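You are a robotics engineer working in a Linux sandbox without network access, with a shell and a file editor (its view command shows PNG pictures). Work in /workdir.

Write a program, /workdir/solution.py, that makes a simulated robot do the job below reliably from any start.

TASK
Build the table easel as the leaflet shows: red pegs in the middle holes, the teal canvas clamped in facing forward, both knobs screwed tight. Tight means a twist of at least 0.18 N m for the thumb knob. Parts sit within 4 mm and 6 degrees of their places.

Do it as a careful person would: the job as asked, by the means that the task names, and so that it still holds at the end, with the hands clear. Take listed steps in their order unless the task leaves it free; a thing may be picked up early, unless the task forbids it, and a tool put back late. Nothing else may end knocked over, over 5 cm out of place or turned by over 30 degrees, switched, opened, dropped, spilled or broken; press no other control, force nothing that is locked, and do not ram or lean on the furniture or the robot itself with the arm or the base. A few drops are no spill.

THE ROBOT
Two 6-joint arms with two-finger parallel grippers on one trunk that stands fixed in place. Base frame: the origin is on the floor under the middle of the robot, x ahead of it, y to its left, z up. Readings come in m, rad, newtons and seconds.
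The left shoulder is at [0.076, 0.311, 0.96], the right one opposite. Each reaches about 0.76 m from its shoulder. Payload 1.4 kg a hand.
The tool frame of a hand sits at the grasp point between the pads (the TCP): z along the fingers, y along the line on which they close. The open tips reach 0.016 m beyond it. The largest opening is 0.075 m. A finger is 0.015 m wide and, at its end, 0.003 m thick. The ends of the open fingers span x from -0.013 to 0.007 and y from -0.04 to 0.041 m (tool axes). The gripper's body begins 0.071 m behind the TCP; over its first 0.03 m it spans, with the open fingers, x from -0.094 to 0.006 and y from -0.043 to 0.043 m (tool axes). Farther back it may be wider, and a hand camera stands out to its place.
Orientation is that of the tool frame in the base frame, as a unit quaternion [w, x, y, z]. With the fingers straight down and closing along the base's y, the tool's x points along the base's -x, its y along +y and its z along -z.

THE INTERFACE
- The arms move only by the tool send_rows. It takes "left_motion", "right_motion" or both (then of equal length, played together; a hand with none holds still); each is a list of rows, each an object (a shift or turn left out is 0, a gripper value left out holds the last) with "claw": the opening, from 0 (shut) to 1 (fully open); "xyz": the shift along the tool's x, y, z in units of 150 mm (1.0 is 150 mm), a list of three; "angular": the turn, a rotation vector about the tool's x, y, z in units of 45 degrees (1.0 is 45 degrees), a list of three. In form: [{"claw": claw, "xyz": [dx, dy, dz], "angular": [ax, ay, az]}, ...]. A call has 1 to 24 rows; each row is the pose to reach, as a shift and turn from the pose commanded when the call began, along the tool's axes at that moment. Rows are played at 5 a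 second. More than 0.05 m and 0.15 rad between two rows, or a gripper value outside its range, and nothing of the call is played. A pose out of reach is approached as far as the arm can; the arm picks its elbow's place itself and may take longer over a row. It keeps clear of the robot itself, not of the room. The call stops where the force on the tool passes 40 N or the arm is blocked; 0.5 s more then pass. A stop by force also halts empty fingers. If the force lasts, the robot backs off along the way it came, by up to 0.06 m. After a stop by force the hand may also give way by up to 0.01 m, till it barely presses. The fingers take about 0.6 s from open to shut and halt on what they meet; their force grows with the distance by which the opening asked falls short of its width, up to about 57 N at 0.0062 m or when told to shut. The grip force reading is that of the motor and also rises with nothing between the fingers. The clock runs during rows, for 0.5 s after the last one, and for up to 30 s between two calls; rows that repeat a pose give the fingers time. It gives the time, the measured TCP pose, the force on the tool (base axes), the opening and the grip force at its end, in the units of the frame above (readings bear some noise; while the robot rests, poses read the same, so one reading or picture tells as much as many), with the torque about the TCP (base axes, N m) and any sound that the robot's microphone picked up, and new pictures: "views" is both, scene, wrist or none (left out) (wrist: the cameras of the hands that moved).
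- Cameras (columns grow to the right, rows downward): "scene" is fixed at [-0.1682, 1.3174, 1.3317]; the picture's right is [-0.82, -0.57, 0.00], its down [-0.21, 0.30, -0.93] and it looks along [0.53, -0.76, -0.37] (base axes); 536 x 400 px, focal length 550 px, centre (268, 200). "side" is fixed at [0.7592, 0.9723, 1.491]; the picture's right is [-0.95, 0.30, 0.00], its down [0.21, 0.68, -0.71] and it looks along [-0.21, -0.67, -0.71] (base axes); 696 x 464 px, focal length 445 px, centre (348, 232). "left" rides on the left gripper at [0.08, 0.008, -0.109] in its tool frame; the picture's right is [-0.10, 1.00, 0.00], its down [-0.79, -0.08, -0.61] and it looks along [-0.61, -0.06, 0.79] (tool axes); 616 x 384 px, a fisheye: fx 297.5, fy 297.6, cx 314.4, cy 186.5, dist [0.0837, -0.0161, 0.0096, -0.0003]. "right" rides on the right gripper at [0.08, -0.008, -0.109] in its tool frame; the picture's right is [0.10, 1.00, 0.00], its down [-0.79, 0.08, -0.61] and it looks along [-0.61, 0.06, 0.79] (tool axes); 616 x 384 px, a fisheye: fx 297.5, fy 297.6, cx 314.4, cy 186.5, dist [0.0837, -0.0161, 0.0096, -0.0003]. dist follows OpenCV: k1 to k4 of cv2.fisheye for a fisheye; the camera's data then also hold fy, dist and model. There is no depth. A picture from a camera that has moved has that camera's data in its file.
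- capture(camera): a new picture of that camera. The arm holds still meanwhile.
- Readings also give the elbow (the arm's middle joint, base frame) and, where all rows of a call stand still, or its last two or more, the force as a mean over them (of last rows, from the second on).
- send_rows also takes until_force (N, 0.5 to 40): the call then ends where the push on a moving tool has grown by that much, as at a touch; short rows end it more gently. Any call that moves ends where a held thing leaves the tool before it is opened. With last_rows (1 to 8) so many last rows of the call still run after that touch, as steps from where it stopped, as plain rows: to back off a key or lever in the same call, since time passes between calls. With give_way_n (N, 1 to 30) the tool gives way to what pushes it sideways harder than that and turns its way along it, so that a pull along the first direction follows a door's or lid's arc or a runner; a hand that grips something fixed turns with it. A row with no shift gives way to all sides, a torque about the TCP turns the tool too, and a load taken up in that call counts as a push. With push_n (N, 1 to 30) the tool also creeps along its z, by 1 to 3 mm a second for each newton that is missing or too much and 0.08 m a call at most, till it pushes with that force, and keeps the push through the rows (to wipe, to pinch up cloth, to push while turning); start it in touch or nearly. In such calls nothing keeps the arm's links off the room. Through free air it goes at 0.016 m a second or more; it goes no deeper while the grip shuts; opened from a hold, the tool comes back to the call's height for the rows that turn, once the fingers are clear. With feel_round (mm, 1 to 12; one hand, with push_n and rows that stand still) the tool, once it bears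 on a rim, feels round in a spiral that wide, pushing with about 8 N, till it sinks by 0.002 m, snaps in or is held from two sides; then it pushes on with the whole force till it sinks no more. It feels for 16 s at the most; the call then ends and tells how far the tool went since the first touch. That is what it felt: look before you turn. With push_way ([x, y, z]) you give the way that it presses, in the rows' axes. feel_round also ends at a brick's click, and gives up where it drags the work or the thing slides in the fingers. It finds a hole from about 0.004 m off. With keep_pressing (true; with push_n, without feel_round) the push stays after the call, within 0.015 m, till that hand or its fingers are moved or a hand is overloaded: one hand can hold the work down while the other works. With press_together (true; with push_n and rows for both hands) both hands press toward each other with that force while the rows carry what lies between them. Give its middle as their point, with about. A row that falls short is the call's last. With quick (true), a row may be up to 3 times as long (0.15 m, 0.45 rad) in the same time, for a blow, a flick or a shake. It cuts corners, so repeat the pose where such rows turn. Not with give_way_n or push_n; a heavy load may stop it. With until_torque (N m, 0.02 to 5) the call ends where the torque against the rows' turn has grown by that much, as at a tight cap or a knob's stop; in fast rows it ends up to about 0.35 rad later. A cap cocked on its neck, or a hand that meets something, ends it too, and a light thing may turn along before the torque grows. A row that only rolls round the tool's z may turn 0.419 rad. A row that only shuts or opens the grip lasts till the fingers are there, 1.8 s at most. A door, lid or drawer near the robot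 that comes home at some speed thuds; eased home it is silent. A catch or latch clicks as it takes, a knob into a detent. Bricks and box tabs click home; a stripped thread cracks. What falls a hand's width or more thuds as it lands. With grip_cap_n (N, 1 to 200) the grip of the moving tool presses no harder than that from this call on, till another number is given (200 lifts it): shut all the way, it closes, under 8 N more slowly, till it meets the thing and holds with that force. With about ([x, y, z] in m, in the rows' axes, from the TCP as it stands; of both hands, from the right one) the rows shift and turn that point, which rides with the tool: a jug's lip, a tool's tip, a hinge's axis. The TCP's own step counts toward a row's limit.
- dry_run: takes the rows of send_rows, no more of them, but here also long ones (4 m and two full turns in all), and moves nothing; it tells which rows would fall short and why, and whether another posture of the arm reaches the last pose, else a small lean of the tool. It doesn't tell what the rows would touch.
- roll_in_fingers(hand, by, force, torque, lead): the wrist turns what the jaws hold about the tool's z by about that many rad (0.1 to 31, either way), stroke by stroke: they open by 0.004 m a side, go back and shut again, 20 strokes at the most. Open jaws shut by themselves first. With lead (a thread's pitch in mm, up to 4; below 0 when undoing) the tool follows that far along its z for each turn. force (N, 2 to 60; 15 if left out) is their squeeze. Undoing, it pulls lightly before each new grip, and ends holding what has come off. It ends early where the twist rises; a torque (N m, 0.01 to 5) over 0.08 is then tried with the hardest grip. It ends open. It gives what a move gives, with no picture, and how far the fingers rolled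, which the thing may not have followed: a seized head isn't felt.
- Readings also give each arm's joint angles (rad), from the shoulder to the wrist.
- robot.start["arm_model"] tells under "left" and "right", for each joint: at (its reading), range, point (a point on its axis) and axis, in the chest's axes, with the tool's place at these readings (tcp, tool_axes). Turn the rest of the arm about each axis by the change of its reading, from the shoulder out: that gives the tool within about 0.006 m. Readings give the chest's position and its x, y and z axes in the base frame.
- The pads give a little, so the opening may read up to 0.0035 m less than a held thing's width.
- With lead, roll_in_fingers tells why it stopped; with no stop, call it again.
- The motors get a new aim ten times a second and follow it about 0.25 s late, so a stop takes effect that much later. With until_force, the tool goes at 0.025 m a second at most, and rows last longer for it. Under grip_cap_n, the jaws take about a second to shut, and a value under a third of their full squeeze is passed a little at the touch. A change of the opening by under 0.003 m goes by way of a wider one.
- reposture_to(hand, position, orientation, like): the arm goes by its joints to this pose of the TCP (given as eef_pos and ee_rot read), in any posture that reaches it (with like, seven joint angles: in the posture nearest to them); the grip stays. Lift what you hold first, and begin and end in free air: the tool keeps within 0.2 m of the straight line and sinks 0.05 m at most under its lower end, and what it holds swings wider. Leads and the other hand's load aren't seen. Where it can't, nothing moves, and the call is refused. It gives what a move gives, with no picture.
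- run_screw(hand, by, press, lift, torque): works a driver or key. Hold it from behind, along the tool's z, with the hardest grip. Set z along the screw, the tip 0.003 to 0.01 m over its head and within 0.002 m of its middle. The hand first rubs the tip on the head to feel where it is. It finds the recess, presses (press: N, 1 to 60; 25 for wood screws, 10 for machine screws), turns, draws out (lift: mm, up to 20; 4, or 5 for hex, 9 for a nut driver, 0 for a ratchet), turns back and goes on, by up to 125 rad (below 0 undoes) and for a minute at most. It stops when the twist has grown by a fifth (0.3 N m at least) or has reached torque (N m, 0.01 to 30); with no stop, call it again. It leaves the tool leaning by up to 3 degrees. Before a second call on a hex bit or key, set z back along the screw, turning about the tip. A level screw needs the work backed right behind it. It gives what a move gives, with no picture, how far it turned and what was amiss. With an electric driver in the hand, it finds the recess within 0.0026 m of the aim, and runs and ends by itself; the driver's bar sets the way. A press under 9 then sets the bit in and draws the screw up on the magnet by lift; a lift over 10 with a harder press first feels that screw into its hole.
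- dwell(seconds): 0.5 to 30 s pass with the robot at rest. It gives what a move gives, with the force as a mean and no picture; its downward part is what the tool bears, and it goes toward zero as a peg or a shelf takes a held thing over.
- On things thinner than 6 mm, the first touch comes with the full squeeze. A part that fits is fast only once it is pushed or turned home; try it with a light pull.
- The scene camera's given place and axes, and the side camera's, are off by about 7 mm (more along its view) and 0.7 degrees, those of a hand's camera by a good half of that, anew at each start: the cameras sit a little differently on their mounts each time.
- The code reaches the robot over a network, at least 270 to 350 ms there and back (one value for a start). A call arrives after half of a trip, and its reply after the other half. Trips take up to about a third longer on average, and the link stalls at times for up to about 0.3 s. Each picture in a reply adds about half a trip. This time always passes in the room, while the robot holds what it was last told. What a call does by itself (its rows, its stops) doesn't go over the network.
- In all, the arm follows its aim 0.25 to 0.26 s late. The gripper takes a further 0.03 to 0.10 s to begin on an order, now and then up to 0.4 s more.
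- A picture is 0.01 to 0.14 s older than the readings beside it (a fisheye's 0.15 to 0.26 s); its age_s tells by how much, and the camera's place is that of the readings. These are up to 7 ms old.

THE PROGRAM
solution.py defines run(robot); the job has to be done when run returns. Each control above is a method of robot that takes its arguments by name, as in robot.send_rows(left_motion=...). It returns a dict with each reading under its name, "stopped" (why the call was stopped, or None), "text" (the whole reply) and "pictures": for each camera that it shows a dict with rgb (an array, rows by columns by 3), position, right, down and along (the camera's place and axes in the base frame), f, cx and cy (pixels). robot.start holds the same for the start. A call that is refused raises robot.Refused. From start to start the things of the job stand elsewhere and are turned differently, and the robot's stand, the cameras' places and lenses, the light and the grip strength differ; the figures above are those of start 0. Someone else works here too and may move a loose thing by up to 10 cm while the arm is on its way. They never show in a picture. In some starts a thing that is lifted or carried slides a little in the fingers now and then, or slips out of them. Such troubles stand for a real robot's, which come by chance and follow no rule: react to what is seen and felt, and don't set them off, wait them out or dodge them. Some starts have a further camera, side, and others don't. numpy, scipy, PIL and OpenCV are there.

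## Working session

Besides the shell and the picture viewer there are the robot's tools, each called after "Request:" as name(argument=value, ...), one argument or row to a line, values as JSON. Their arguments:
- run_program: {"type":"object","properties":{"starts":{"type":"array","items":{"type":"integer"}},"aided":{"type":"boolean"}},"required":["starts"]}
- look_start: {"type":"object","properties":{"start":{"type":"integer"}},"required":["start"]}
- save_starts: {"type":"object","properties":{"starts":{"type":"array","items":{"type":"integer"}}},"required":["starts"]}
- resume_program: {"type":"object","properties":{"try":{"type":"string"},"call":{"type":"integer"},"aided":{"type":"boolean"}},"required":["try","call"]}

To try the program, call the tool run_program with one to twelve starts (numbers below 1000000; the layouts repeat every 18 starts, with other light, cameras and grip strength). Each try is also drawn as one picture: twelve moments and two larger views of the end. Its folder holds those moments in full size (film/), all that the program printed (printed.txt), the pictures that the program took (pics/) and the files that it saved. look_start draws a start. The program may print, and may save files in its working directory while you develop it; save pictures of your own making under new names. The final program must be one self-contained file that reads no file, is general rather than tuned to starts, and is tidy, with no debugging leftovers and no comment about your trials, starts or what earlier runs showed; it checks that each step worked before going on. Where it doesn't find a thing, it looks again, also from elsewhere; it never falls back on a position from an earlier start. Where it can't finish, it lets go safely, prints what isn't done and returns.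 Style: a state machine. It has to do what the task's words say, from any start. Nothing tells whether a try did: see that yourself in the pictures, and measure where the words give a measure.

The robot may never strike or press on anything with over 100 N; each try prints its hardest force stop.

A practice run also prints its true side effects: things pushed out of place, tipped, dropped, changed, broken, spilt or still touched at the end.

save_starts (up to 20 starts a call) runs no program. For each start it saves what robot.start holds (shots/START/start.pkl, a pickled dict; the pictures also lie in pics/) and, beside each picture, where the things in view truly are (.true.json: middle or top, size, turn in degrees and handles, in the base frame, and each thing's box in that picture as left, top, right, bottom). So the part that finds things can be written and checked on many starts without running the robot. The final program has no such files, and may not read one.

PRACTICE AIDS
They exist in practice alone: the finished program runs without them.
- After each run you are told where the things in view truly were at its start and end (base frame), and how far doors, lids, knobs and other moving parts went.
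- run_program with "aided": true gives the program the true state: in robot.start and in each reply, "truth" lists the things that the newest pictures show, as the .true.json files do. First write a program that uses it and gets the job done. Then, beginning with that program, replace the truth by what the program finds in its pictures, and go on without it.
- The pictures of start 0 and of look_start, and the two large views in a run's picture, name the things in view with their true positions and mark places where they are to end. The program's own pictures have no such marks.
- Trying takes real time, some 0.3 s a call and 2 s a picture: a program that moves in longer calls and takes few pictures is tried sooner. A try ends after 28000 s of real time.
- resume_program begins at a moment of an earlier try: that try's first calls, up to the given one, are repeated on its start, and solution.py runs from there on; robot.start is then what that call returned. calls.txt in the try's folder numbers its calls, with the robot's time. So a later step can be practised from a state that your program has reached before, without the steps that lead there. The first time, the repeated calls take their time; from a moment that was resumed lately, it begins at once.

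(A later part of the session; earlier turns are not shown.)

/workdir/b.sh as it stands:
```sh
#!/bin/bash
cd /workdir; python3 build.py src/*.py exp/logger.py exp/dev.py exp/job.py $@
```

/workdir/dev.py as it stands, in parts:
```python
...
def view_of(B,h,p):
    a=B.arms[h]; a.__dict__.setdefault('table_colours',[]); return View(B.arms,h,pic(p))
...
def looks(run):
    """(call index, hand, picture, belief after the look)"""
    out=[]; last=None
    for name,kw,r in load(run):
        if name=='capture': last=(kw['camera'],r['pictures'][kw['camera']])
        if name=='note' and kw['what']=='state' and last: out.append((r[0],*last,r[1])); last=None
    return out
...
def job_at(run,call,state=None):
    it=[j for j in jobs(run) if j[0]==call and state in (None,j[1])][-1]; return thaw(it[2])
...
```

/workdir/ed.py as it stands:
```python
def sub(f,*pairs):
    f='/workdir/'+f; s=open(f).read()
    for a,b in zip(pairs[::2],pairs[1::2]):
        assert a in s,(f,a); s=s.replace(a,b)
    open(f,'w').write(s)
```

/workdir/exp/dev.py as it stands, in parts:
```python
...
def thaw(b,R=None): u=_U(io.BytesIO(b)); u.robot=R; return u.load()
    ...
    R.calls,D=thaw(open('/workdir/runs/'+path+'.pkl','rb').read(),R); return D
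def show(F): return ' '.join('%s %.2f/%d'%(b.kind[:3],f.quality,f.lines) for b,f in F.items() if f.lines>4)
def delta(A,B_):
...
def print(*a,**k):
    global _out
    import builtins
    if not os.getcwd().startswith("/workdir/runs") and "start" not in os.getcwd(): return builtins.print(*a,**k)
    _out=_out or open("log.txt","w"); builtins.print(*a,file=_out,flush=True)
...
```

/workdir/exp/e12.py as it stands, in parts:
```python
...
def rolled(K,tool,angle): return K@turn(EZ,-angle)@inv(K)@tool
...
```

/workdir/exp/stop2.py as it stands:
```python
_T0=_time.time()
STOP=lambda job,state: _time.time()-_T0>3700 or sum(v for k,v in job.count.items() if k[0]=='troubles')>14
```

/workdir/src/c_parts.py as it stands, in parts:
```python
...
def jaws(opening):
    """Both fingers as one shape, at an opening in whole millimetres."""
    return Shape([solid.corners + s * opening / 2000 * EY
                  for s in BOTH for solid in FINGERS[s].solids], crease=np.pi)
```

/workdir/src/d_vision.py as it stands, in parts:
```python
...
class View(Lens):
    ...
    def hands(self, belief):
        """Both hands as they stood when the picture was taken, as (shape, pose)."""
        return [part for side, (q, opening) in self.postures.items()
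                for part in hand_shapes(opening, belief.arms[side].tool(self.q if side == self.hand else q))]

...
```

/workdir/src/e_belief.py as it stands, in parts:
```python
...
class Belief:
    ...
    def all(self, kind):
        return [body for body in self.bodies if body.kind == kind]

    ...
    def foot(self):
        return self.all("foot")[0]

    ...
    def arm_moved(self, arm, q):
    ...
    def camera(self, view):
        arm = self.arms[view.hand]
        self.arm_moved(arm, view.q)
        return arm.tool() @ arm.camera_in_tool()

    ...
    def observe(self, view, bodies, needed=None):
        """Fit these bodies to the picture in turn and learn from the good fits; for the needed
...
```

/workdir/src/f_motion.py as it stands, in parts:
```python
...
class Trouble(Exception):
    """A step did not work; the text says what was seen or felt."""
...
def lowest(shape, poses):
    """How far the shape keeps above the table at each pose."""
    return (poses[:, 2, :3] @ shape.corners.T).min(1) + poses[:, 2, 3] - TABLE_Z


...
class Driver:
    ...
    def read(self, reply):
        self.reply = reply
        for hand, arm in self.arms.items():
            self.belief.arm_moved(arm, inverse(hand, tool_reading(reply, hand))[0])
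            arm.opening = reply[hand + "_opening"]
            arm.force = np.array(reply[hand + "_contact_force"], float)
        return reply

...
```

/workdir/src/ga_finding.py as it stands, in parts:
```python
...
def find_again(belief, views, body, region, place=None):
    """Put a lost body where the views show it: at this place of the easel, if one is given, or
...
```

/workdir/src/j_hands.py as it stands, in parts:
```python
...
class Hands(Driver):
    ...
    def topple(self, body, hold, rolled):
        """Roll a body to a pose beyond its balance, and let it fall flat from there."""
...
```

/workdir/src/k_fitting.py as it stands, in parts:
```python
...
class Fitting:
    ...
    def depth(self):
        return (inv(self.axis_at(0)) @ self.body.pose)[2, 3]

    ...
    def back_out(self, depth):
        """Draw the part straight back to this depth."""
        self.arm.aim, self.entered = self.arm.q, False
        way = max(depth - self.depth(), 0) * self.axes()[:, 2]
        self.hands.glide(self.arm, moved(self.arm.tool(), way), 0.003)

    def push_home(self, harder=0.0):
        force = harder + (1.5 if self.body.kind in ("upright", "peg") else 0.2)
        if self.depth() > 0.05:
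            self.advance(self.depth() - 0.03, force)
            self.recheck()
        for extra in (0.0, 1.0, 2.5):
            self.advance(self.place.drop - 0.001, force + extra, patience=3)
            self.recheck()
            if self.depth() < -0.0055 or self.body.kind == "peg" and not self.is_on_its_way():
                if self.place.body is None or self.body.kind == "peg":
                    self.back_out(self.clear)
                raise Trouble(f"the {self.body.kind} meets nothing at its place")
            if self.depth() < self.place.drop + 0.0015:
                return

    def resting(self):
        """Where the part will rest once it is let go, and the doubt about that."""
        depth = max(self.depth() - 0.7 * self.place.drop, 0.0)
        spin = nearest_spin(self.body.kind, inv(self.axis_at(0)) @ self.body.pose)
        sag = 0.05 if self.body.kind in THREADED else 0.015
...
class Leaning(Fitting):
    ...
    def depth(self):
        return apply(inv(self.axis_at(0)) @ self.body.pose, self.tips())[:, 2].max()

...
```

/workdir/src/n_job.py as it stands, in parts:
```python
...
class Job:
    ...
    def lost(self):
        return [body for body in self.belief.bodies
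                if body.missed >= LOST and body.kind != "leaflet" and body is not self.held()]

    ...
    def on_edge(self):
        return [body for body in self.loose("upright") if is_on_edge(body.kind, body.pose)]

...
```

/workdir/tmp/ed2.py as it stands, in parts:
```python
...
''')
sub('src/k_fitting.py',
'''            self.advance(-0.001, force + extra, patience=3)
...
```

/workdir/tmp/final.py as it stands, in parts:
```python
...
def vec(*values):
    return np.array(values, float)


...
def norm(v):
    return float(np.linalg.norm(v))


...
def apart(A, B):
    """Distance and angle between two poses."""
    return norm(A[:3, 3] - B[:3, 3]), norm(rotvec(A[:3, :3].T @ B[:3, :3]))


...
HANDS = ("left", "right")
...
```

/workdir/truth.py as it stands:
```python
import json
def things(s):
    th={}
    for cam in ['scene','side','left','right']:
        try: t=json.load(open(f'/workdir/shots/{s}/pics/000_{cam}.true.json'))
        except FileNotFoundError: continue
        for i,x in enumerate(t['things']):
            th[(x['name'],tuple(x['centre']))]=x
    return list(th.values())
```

```bash
cd /workdir && export OMP_NUM_THREADS=1 OPENBLAS_NUM_THREADS=1 PYTHONPATH=$PYTHONPATH:/workdir && cat > tmp/e2.py <<'EOF'
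from ed import sub
sub('src/k_fitting.py',
'''            if self.depth() < self.place.drop + 0.0015:
                return

''','''            if self.depth() < self.place.drop + 0.0015:
                return
        if self.body.kind == "upright" and self.depth() > 0.012 and self.place.body is None:
            self.back_out(self.clear)
            raise Trouble("the upright stops high in its mortise")

''')
EOF
python3 tmp/e2.py; echo 'Body.handled=True' >> dev.py
grep -ah "hand)" runs/027_start176/log.txt | head -3; grep -a "^==\|search\|Trouble\|opening" runs/027_start175/log.txt | sed -n 1,60p | cut -c1-170; grep -a -n "cand upright" runs/027_start181/log.txt | head -40 | cut -c1-100
```

```text
Trouble while trying to get the hands free after a trouble: stopped in row 3 (left hand): the force on the tool passed its limit at 42 N (the readings are from after the stop)
== SURVEY upright 0 call 0 t 0 cpu 1
== CHOOSE upright 0 call 26 t 48 cpu 19
== SWEEP upright 0 call 26 t 48 cpu 19
  opening 18.9
== CHOOSE upright 0 call 42 t 103 cpu 24
== SWEEP upright 0 call 42 t 103 cpu 24
  opening 19.2
== CHOOSE upright 0 call 54 t 133 cpu 27
== SWEEP upright 0 call 54 t 133 cpu 27
Trouble while trying to push a part to where a hand can take it: the jaws are empty: the upright has slipped out
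== RECOVER upright 0 call 56 t 139 cpu 29
== CHOOSE upright 0 call 56 t 139 cpu 29
== SEARCH upright 0 call 56 t 139 cpu 29
  search upright True [ 469.1 -254.8  747.0]  [([0.481, 0.308, 0.747], -93.0, 90), ([0.472, -0.256, 0.75], -132.0, 90)]
== CHOOSE upright 0 call 66 t 169 cpu 32
== SWEEP upright 0 call 66 t 169 cpu 32
  opening 19.2
== CHOOSE upright 0 call 84 t 215 cpu 37
== SWEEP upright 0 call 84 t 215 cpu 37
  opening 18.8
== CHOOSE upright 0 call 95 t 243 cpu 40
== SWEEP upright 0 call 95 t 243 cpu 40
== CHOOSE upright 0 call 108 t 273 cpu 43
== SEARCH upright 0 call 108 t 273 cpu 43
  search peg True [ 709.2 -419.1  747.0]  [([0.53, -0.17, 0.747], 43.0, 90), ([0.71, -0.42, 0.747], 159.0, 90)]
== CHOOSE upright 0 call 115 t 291 cpu 46
== SWEEP upright 0 call 115 t 291 cpu 46
== CHOOSE upright 0 call 123 t 317 cpu 54
== SWEEP upright 0 call 123 t 317 cpu 54
  opening 19.1
== CHOOSE upright 0 call 131 t 333 cpu 57
== SWEEP upright 0 call 131 t 333 cpu 57
== CHOOSE upright 0 call 146 t 378 cpu 62
== SWEEP upright 0 call 146 t 378 cpu 62
== CHOOSE upright 0 call 160 t 416 cpu 65
== SWEEP upright 0 call 160 t 416 cpu 65
== CHOOSE upright 0 call 160 t 416 cpu 66
== PUT_DOWN upright 0 call 160 t 416 cpu 66
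== CHOOSE upright 0 call 170 t 443 cpu 68
== FETCH upright 0 call 170 t 443 cpu 68
  opening 18.9
== CHOOSE upright 0 call 179 t 460 cpu 69
== FIT upright 0 call 179 t 460 cpu 69
== CHOOSE upright 0 call 233 t 564 cpu 74
== CHECK upright 0 call 233 t 564 cpu 74
== CHOOSE upright 0 call 233 t 564 cpu 74
== SWEEP upright 1 call 233 t 564 cpu 74
== CHOOSE upright 1 call 233 t 564 cpu 75
== FETCH upright 1 call 233 t 564 cpu 75
Trouble while trying to pick up the next part: the upright is not where it was
== RECOVER upright 1 call 238 t 581 cpu 77
== CHOOSE upright 1 call 238 t 581 cpu 77
== SEARCH upright 1 call 238 t 581 cpu 77
  search upright True [ 468.9 -257.8  746.9]  [([0.499, 0.182, 0.888], -75.0, 13), ([0.472, -0.256, 0.75], -132.0, 90)]
== CHOOSE upright 1 call 244 t 594 cpu 80
== SWEEP upright 1 call 244 t 594 cpu 80
== CHOOSE upright 1 call 244 t 594 cpu 81
== FETCH upright 1 call 244 t 594 cpu 81
Trouble while trying to pick up the next part: the upright is not where it was
== RECOVER upright 1 call 249 t 608 cpu 82
10:   cand upright 0.85 0.86 327 [ 356.0  384.3  747.0] 98.0
11:   cand upright 0.85 0.62 327 [ 620.0  423.7  747.0] -82.0
12:   cand upright 0.83 0.93 318 [ 382.6  340.0  747.0] 92.0
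13:   cand upright 0.83 0.71 311 [ 649.4  348.0  747.0] -88.0
14:   cand upright 0.83 0.71 331 [ 588.0  419.7  747.0] -82.0
15:   cand upright 0.83 0.62 343 [ 324.0  380.3  747.0] 98.0
16:   cand upright 0.79 0.74 333 [ 617.4  348.0  747.0] -88.0
17:   cand upright 0.79 0.66 340 [ 350.6  340.0  747.0] 92.0
18:   cand upright 0.83 0.81 307 [ 406.5  340.8  747.0] 92.0
19:   cand upright 0.83 0.69 297 [ 673.4  348.7  747.0] -88.0
20:   cand upright 0.83 0.91 317 [ 394.6  340.4  747.0] 92.0
21:   cand upright 0.83 0.70 306 [ 661.4  348.3  747.0] -88.0
22:   cand upright 0.83 0.93 318 [ 382.6  340.0  747.0] 92.0
23:   cand upright 0.83 0.71 311 [ 649.4  348.0  747.0] -88.0
24:   cand upright 0.83 0.92 311 [ 370.6  339.7  747.0] 92.0
25:   cand upright 0.83 0.77 317 [ 637.4  347.6  747.0] -88.0
26:   cand upright 0.83 0.79 317 [ 358.6  339.3  747.0] 92.0
27:   cand upright 0.83 0.78 317 [ 625.5  347.2  747.0] -88.0
28:   cand upright 0.84 0.88 328 [ 356.0  384.3  747.0] 98.0
29:   cand upright 0.84 0.66 327 [ 620.0  423.7  747.0] -82.0
30:   cand upright 0.81 0.73 331 [ 592.0  419.7  747.0] -82.0
31:   cand upright 0.81 0.74 328 [ 328.0  380.3  747.0] 98.0
32:   cand upright 0.84 0.77 320 [ 379.7  387.8  747.0] 98.0
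33:   cand upright 0.84 0.61 324 [ 643.8  427.3  747.0] -82.0
34:   cand upright 0.84 0.79 324 [ 367.8  386.1  747.0] 98.0
35:   cand upright 0.84 0.63 324 [ 631.9  425.5  747.0] -82.0
36:   cand upright 0.84 0.88 328 [ 356.0  384.3  747.0] 98.0
37:   cand upright 0.84 0.67 326 [ 620.0  423.7  747.0] -82.0
38:   cand upright 0.84 0.88 328 [ 344.1  382.5  747.0] 98.0
39:   cand upright 0.84 0.73 330 [ 608.2  421.9  747.0] -82.0
40:   cand upright 0.84 0.75 328 [ 332.2  380.7  747.0] 98.0
41:   cand upright 0.84 0.73 331 [ 596.3  420.2  747.0] -82.0
115:   cand upright 0.60 0.91 138 [ 410.5  381.8  747.0] 102.0
116:   cand upright 0.60 0.73 107 [ 671.8  436.8  747.0] -78.0
117:   cand upright 0.59 0.85 104 [ 635.8  428.8  747.0] -78.0
118:   cand upright 0.59 0.78 117 [ 374.5  373.8  747.0] 102.0
119:   cand upright 0.57 0.80 94 [ 611.8  424.8  747.0] -78.0
120:   cand upright 0.57 0.75 101 [ 350.5  369.8  747.0] 102.0
121:   cand upright 0.57 0.80 95 [ 591.8  420.8  747.0] -78.0
122:   cand upright 0.57 0.78 83 [ 330.5  365.8  747.0] 102.0
```

```bash
cd /workdir && ls -t tmp/*.py | head -12; cat exp/job.py | head -60
```

```text
tmp/e2.py
tmp/e1.py
tmp/e20.py
tmp/u1.py
tmp/v1.py
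tmp/v2.py
tmp/cvx.py
tmp/cv.py
tmp/tm.py
tmp/top.py
tmp/e14.py
tmp/calls.py
def _note(self,state):
    print('==',state.name,self.place.kind,self.places.index(self.place),'call',self.robot.calls,'t %.0f'%self.hands.reply['time_s'],'cpu %.0f'%_time.process_time())
    if state in (State.FETCH,State.ARRANGE,State.SWEEP,State.SEARCH,State.RECOVER,State.CHECK,State.TIGHTEN,State.TIDY,State.CLEAR,State.PUT_DOWN) and not type(self.robot).__name__=='Mock':
        self.robot.note('job',(self.robot.calls,state.name,freeze(self)))
    if STOP(self,state): raise SystemExit
def _explain(self,e):
    import builtins
    builtins.print('T%d %s %s: %s'%(self.robot.calls,self.place.kind,type(e).__name__,e)) if not type(self.robot).__name__=='Mock' else 0
    if not isinstance(e,Trouble): print(traceback.format_exc())
    else: print('   at',' < '.join('%s:%d'%(f.name,f.lineno) for f in traceback.extract_tb(e.__traceback__)[:0:-1]))
Job.note=_note; Job.explain=_explain
STOP=lambda job,state: False
def main(R):
    J=Job(R)
    try: J.run()
    except SystemExit: pass
    say('end: t %.0f'%J.hands.reply['time_s'],'done',sum(p.done for p in J.places),'of',len(J.places),'cpu %.0f'%_time.process_time(),'rss %.0f'%(__import__('resource').getrusage(0).ru_maxrss/1e3))
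```

```bash
cd /workdir && export OMP_NUM_THREADS=1 OPENBLAS_NUM_THREADS=1 PYTHONPATH=$PYTHONPATH:/workdir && cat > tmp/w1.py <<'EOF'
from dev import *
import builtins,io,contextlib
np.set_printoptions(precision=1,suppress=True)
for run in sorted(glob.glob('runs/02[67]_*')):
    log=open(run+'/log.txt',errors='ignore').read()
    ms=list(re.finditer(r'== SEARCH \w+ \d+ call (\d+).*?  search (\w+) (.*?)\n== \w+ \w+ \d+ call (\d+)',log,re.S))
    for m in [m for m in ms if m[2]=='upright'][:3]:
        lo,hi=int(m[1]),int(m[4])
        J=job_at(run,lo,'SEARCH'); its=[it for it in looks(run) if lo<it[0]<=hi]
        B=J.belief; views=[]
        for it in its:
            B2=thaw(it[3])
            for h in HANDS: B.arms[h].q,B.arms[h].opening=B2.arms[h].q,B2.arms[h].opening
            views.append(view_of(B,it[1],it[2]))
        body=[b for b in J.lost() if b.kind=='upright'][0]; x,y,_=body.middle
        with contextlib.redirect_stdout(io.StringIO()) as f:
            ok=find_again(B,views,body,vec(x-.15,x+.15,y-.15,y+.15)+0.13*vec(-1,1,-1,1))
        builtins.print(run,lo,ok,body.middle*1e3,'edge' if J.on_edge() else 'flat','| was',m[3][:150])
        if J.on_edge():
            class H: pass
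            def tp(body,hold,rolled): builtins.print('   topple',hold.arm.hand,hold.worth,hold.gap,(rolled@hold.T)[:3,2], lowest(jaws(28),np.array([rolled@hold.T]))*1e3, lowest(body.shape,np.array([rolled]))*1e3)
            J.hands.topple=tp
            try: J.topple()
            except Trouble as e: builtins.print(e)
EOF
time python3 tmp/w1.py 2>&1 | tail -30; cat tmp/v2.py | head -40
```

```text
runs/026_start168 77 True [422.9 515.4 746.9] flat | was True [ 424.3  515.2  747.0]  [([0.472, 0.324, 0.888], -80.0, 13), ([0.418, 0.523, 0.747], -89.0, 90)]
runs/026_start174 36 True [411.8 292.  747.1] flat | was True [ 412.8  291.9  747.1]  [([0.414, 0.294, 0.747], -90.0, 90), ([0.486, 0.378, 0.747], -92.0, 90)]
runs/027_start175 56 True [ 468.6 -250.1  750.1] edge | was True [ 469.1 -254.8  747.0]  [([0.481, 0.308, 0.747], -93.0, 90), ([0.472, -0.256, 0.75], -132.0, 90)]
   topple right 0.9522635054497801 0.0069832504129530406 [ 0.8  0.1 -0.6] [1.1] [1.8]
runs/027_start175 238 True [ 465.1 -256.1  750. ] edge | was True [ 468.9 -257.8  746.9]  [([0.499, 0.182, 0.888], -75.0, 13), ([0.472, -0.256, 0.75], -132.0, 90)]
   topple right 0.8538567355829187 0.004836915788334947 [ 0.8  0.1 -0.6] [1.1] [1.7]
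runs/027_start175 251 True [ 467.  -258.7  750. ] edge | was True [ 469.1 -256.3  747.0]  [([0.499, 0.182, 0.888], -75.0, 13), ([0.472, -0.256, 0.75], -132.0, 90)]
   topple right 0.8236473590861364 0.00409203995479825 [ 0.6  0.4 -0.6] [0.9] [1.7]
runs/027_start176 153 True [583.7 494.8 747. ] flat | was True [ 602.3  488.7  747.0]  [([0.392, 0.282, 0.747], 2.0, 90), ([0.618, 0.478, 0.747], 70.0, 90)]
from dev import *
PL=sum(leaflet_steps(),[]); P=[p for p in PL if p.kind=='canvas'][0]
for s in (162,148,161,165,168,174):
    L=looks('runs/026_start%d'%s)[-2:]
    for it in L:
        B,v=scene_at(it); c=B.all('canvas')[0]; m0=misplacement(c,P)[0]
        B.put(c,B.foot,B.foot.pose@P.local@shift(m0[0],0.0005,-0.0007),np.zeros(6)); B.loosen(c,(0.003, 0.001, 0.0005, 0.01, 0.003, 0.01),c.pose)
        f=B.observe(v,[B.foot]+B.all('ledge')+B.all('upright')+[c],c)[c]
        print(s,it[0],m0*1e3,misplacement(c,P)[0]*1e3,'%.2f/%d'%(f.quality,f.lines))
real	0m14.486s
user	0m11.784s
sys	0m1.698s
```

```bash
cd /workdir && export OMP_NUM_THREADS=1 OPENBLAS_NUM_THREADS=1 PYTHONPATH=$PYTHONPATH:/workdir && sed -e "s/02\[67\]_\*/027_start176/" -e "s/        if J.on_edge():/        builtins.print(f.getvalue())\n        if 0:/" tmp/w1.py > tmp/w2.py && python3 tmp/w2.py | cut -c1-90; grep -a -A75 "== SEARCH upright . call 153" runs/027_start176/log.txt | grep -a "cand\|search" | cut -c1-90; sed -n 105,135p runs/027_start181/log.txt | cut -c1-150
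```

```text
runs/027_start176 153 True [583.7 494.8 747. ] flat | was True [ 602.3  488.7  747.0]  [([
   cand upright 0.56 0.79 241 [490.3 527.5 747. ] 71.0
   cand upright 0.56 0.78 233 [743.3 442.  747. ] -109.0
   cand upright 0.56 0.86 252 [719.3 450.  747. ] -109.0
   cand upright 0.56 0.61 297 [466.3 535.5 747. ] 71.0
   cand upright 0.45 0.68 253 [490.3 527.5 750. ] 116.0
   cand upright 0.45 0.60 241 [743.3 442.  750. ] -64.0
   cand upright 0.45 0.60 273 [719.3 450.  750. ] -64.0
   cand upright 0.45 0.57 299 [466.3 535.5 750. ] 116.0
   cand upright 0.56 0.65 299 [696.5 457.7 747. ] -109.0
   cand upright 0.56 0.53 320 [443.6 543.2 747. ] 71.0
   cand upright 0.56 0.69 285 [707.9 453.8 747. ] -109.0
   cand upright 0.56 0.57 307 [455.  539.3 747. ] 71.0
   cand upright 0.56 0.86 251 [719.3 450.  747. ] -109.0
   cand upright 0.56 0.61 297 [466.3 535.5 747. ] 71.0
   cand upright 0.56 0.86 248 [730.6 446.1 747. ] -109.0
   cand upright 0.56 0.67 271 [477.7 531.7 747. ] 71.0
   cand upright 0.56 0.81 240 [742.  442.3 747. ] -109.0
   cand upright 0.56 0.76 246 [489.1 527.8 747. ] 71.0

   cand upright 0.65 0.78 265 [ 493.0  530.9  747.0] 68.0
   cand upright 0.65 0.76 265 [ 740.5  430.5  747.0] -112.0
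   cand upright 0.65 0.80 296 [ 712.5  442.5  747.0] -112.0
   cand upright 0.65 0.58 314 [ 465.0  542.9  747.0] 68.0
   cand upright 0.65 0.60 323 [ 690.2  451.5  747.0] -112.0
   cand upright 0.65 0.52 330 [ 442.8  551.9  747.0] 68.0
   cand upright 0.65 0.68 312 [ 701.3  447.0  747.0] -112.0
   cand upright 0.65 0.55 320 [ 453.9  547.4  747.0] 68.0
   cand upright 0.65 0.81 296 [ 712.5  442.5  747.0] -112.0
   cand upright 0.65 0.58 313 [ 465.0  542.9  747.0] 68.0
   cand upright 0.65 0.87 287 [ 723.6  438.0  747.0] -112.0
   cand upright 0.65 0.64 305 [ 476.1  538.3  747.0] 68.0
   cand upright 0.65 0.80 282 [ 734.7  433.5  747.0] -112.0
   cand upright 0.65 0.76 273 [ 487.3  533.8  747.0] 68.0
  search upright True [ 602.3  488.7  747.0]  [([0.392, 0.282, 0.747], 2.0, 90), ([0.618, 
   cand upright 0.39 0.85 75 [ 352.6  445.6  747.0] 10.0
   cand upright 0.39 0.79 98 [ 399.8  182.8  747.0] -170.0
   cand upright 0.38 0.92 94 [ 395.8  210.8  747.0] -170.0
   cand upright 0.38 0.78 71 [ 348.6  473.6  747.0] 10.0
   cand upright 0.35 0.68 98 [ 368.4  398.8  747.0] 7.0
   cand upright 0.35 0.67 101 [ 400.0  133.6  747.0] -173.0
   cand upright 0.34 0.72 126 [ 372.4  366.8  747.0] 7.0
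   cand upright 0.34 0.66 125 [ 404.0  101.6  747.0] -173.0
   cand upright 0.38 0.80 95 [ 391.6  234.4  747.0] -170.0
   cand upright 0.38 0.73 60 [ 344.4  497.2  747.0] 10.0
   cand upright 0.38 0.93 94 [ 393.7  222.6  747.0] -170.0
   cand upright 0.38 0.77 67 [ 346.5  485.4  747.0] 10.0
   cand upright 0.38 0.92 94 [ 395.8  210.8  747.0] -170.0
   cand upright 0.38 0.78 71 [ 348.6  473.6  747.0] 10.0
   cand upright 0.38 0.79 98 [ 398.0  199.0  747.0] -170.0
   cand upright 0.38 0.80 73 [ 350.7  461.8  747.0] 10.0
   cand upright 0.38 0.79 98 [ 400.1  187.2  747.0] -170.0
   cand upright 0.38 0.85 75 [ 352.9  450.0  747.0] 10.0
  misplacement upright [  -0.3    1.6    0.2] 0.8
  misplacement upright [  -0.3    1.6    0.2] 0.8
== CHOOSE upright 0 call 59 t 131 cpu 26
== SWEEP upright 1 call 59 t 131 cpu 26
  far []
== CHOOSE upright 1 call 59 t 131 cpu 26
== FETCH upright 1 call 59 t 131 cpu 26
  fetch upright 0.99 False
  take upright 0.52 left 21 skew 0 [ 360.4  338.7  747.0]
  look l 63 foo 0.80/134 lea 0.64/78 led 0.97/140 upr 0.00/160 upr 0.96/79
   cand upright 0.60 0.91 138 [ 410.5  381.8  747.0] 102.0
   cand upright 0.60 0.73 107 [ 671.8  436.8  747.0] -78.0
   cand upright 0.59 0.85 104 [ 635.8  428.8  747.0] -78.0
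   cand upright 0.59 0.78 117 [ 374.5  373.8  747.0] 102.0
   cand upright 0.57 0.80 94 [ 611.8  424.8  747.0] -78.0
   cand upright 0.57 0.75 101 [ 350.5  369.8  747.0] 102.0
   cand upright 0.57 0.80 95 [ 591.8  420.8  747.0] -78.0
   cand upright 0.57 0.78 83 [ 330.5  365.8  747.0] 102.0
   cand upright 0.60 0.79 116 [ 434.0  386.7  747.0] 102.0
   cand upright 0.60 0.64 98 [ 695.3  441.7  747.0] -78.0
   cand upright 0.60 0.91 138 [ 422.2  384.2  747.0] 102.0
   cand upright 0.60 0.64 102 [ 683.5  439.2  747.0] -78.0
   cand upright 0.60 0.91 138 [ 410.5  381.8  747.0] 102.0
   cand upright 0.60 0.74 106 [ 671.8  436.8  747.0] -78.0
   cand upright 0.60 0.84 130 [ 398.8  379.3  747.0] 102.0
   cand upright 0.60 0.82 110 [ 660.0  434.3  747.0] -78.0
   cand upright 0.60 0.84 128 [ 387.0  376.8  747.0] 102.0
   cand upright 0.60 0.93 104 [ 648.3  431.8  747.0] -78.0
  moved? upright (np.float64(99.89743606506131), np.float64(104.90276677896134)) (np.float64(2.528805322949579e-06), np.float64(159.9378907541652)) [ 
Trouble while trying to pick up the next part: the upright has been moved
   at confirm:2437 < grip:2449 < pick:2480 < pick:3635 < take:3614 < fetch:3665
```

```bash
cd /workdir && export OMP_NUM_THREADS=1 OPENBLAS_NUM_THREADS=1 PYTHONPATH=$PYTHONPATH:/workdir && cat > tmp/w3.py <<'EOF'
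from dev import *
import builtins,io,contextlib
np.set_printoptions(precision=1,suppress=True)
for s in sys.argv[1:]:
    run=glob.glob('runs/02[67]_start'+s)[0]
    L=looks(run); prev=None
    for it in L:
        B1=thaw(it[3])
        if prev is not None and B1.all('foot') and prev.all('foot') and len(prev.bodies)==len(B1.bodies):
            d=apart(prev.foot.pose,B1.foot.pose)[0]
            if 0.007<d<0.05 and it[0]-pn<4:
                B=prev
                for h in HANDS: B.arm_moved(B.arms[h],B1.arms[h].q); B.arms[h].opening=B1.arms[h].opening
                v=view_of(B,it[1],it[2]); eye=B.camera(v)[:3,3]; T0=B.foot.pose
                near=[b for b in B.bodies if norm(b.middle-eye)<0.25+2*b.shape.radius]
                with contextlib.redirect_stdout(io.StringIO()) as f:
                    fits=B.observe(v,sorted(near,key=lambda b:(b.kind!='foot',-b.shape.radius)))
                builtins.print(s,it[0],it[1],'old %.1f new %.1f'%(d*1e3,apart(T0,B.foot.pose)[0]*1e3),' '.join('%s %.2f/%d'%(b.kind[:3],x.quality,x.lines) for b,x in fits.items() if x.lines and b.kind in('foot','upright','ledge')),f.getvalue().replace('\n',';'))
        prev=thaw(it[3]); pn=it[0]
EOF
(python3 tmp/w3.py 190 185 191 176 > tmp/o1.txt 2>&1 &  python3 tmp/w3.py 187 189 192 188 > tmp/o2.txt 2>&1; wait); cat tmp/o1.txt tmp/o2.txt | cut -c1-220
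```

```text
190 94 left old 9.3 new 0.3 foo 0.74/22 upr 0.91/123 
190 97 right old 13.1 new 13.1 foo 0.76/202 upr 0.92/158   wide fit foot 0.43 0.76 202 30.2 False [-15.    1.7   6.1];
190 148 right old 8.5 new 0.2 foo 0.72/124 upr 0.71/70 upr 0.82/149 
190 150 left old 7.5 new 7.5 foo 0.83/20 upr 0.97/117 upr 0.95/113   wide fit foot 0.53 0.83 20 2.3 False [-5.7 -5.5  0.6];
190 187 left old 17.5 new 16.1 foo 0.79/139 upr 0.93/87 upr 0.88/157   wide fit foot 0.15 0.79 139 20.6 False [-15.1  -7.9  -0.2];
190 330 left old 18.3 new 0.0 foo 0.98/14 led 0.70/104 upr 0.62/32 upr 0.74/34 
190 331 right old 30.6 new 0.0 upr 0.43/94 upr 0.04/51 
185 339 right old 9.4 new 0.1 foo 0.42/30 led 0.37/39 upr 0.00/11   wide fit clamp 0.28 0.68 133 3.1 False [-1.   5.   1.8];
187 308 left old 8.1 new 0.3 foo 0.71/45 led 0.90/113 upr 0.94/7 
189 280 right old 7.9 new 7.8 foo 0.99/44   wide fit foot 0.60 0.99 44 4.6 False [ 4.   8.5 -1.5];
189 1135 right old 7.5 new 7.5 foo 0.69/95 led 0.93/62 upr 0.88/22 upr 0.66/4 
192 952 right old 7.5 new 7.3 foo 0.82/94 led 0.79/51 upr 0.82/13 upr 0.48/31   wide fit foot 0.66 0.82 94 5.6 False [10.3 -0.7  1.1];
```

```bash
cd /workdir && export OMP_NUM_THREADS=1 OPENBLAS_NUM_THREADS=1 PYTHONPATH=$PYTHONPATH:/workdir && cp -r src old/src19 && sed -i 's/3700/3500/' exp/stop2.py && ./b.sh exp/stop2.py && (timeout 100 python3 dry.py 3 > tmp/d1.txt 2>&1 & timeout 100 python3 dry.py 13 > tmp/d2.txt 2>&1; wait); tail -n 4 tmp/d1.txt tmp/d2.txt | cut -c1-200
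```

```text
built 4078 lines
==> tmp/d1.txt <==
3 cpu 67 robot 1067 push 0 slide 2 clear 0 take 15 troubles 0 The easel is built.

==> tmp/d2.txt <==
13 cpu 92 robot 1192 push 3 slide 2 clear 0 take 17 troubles 1 The easel is built.
```

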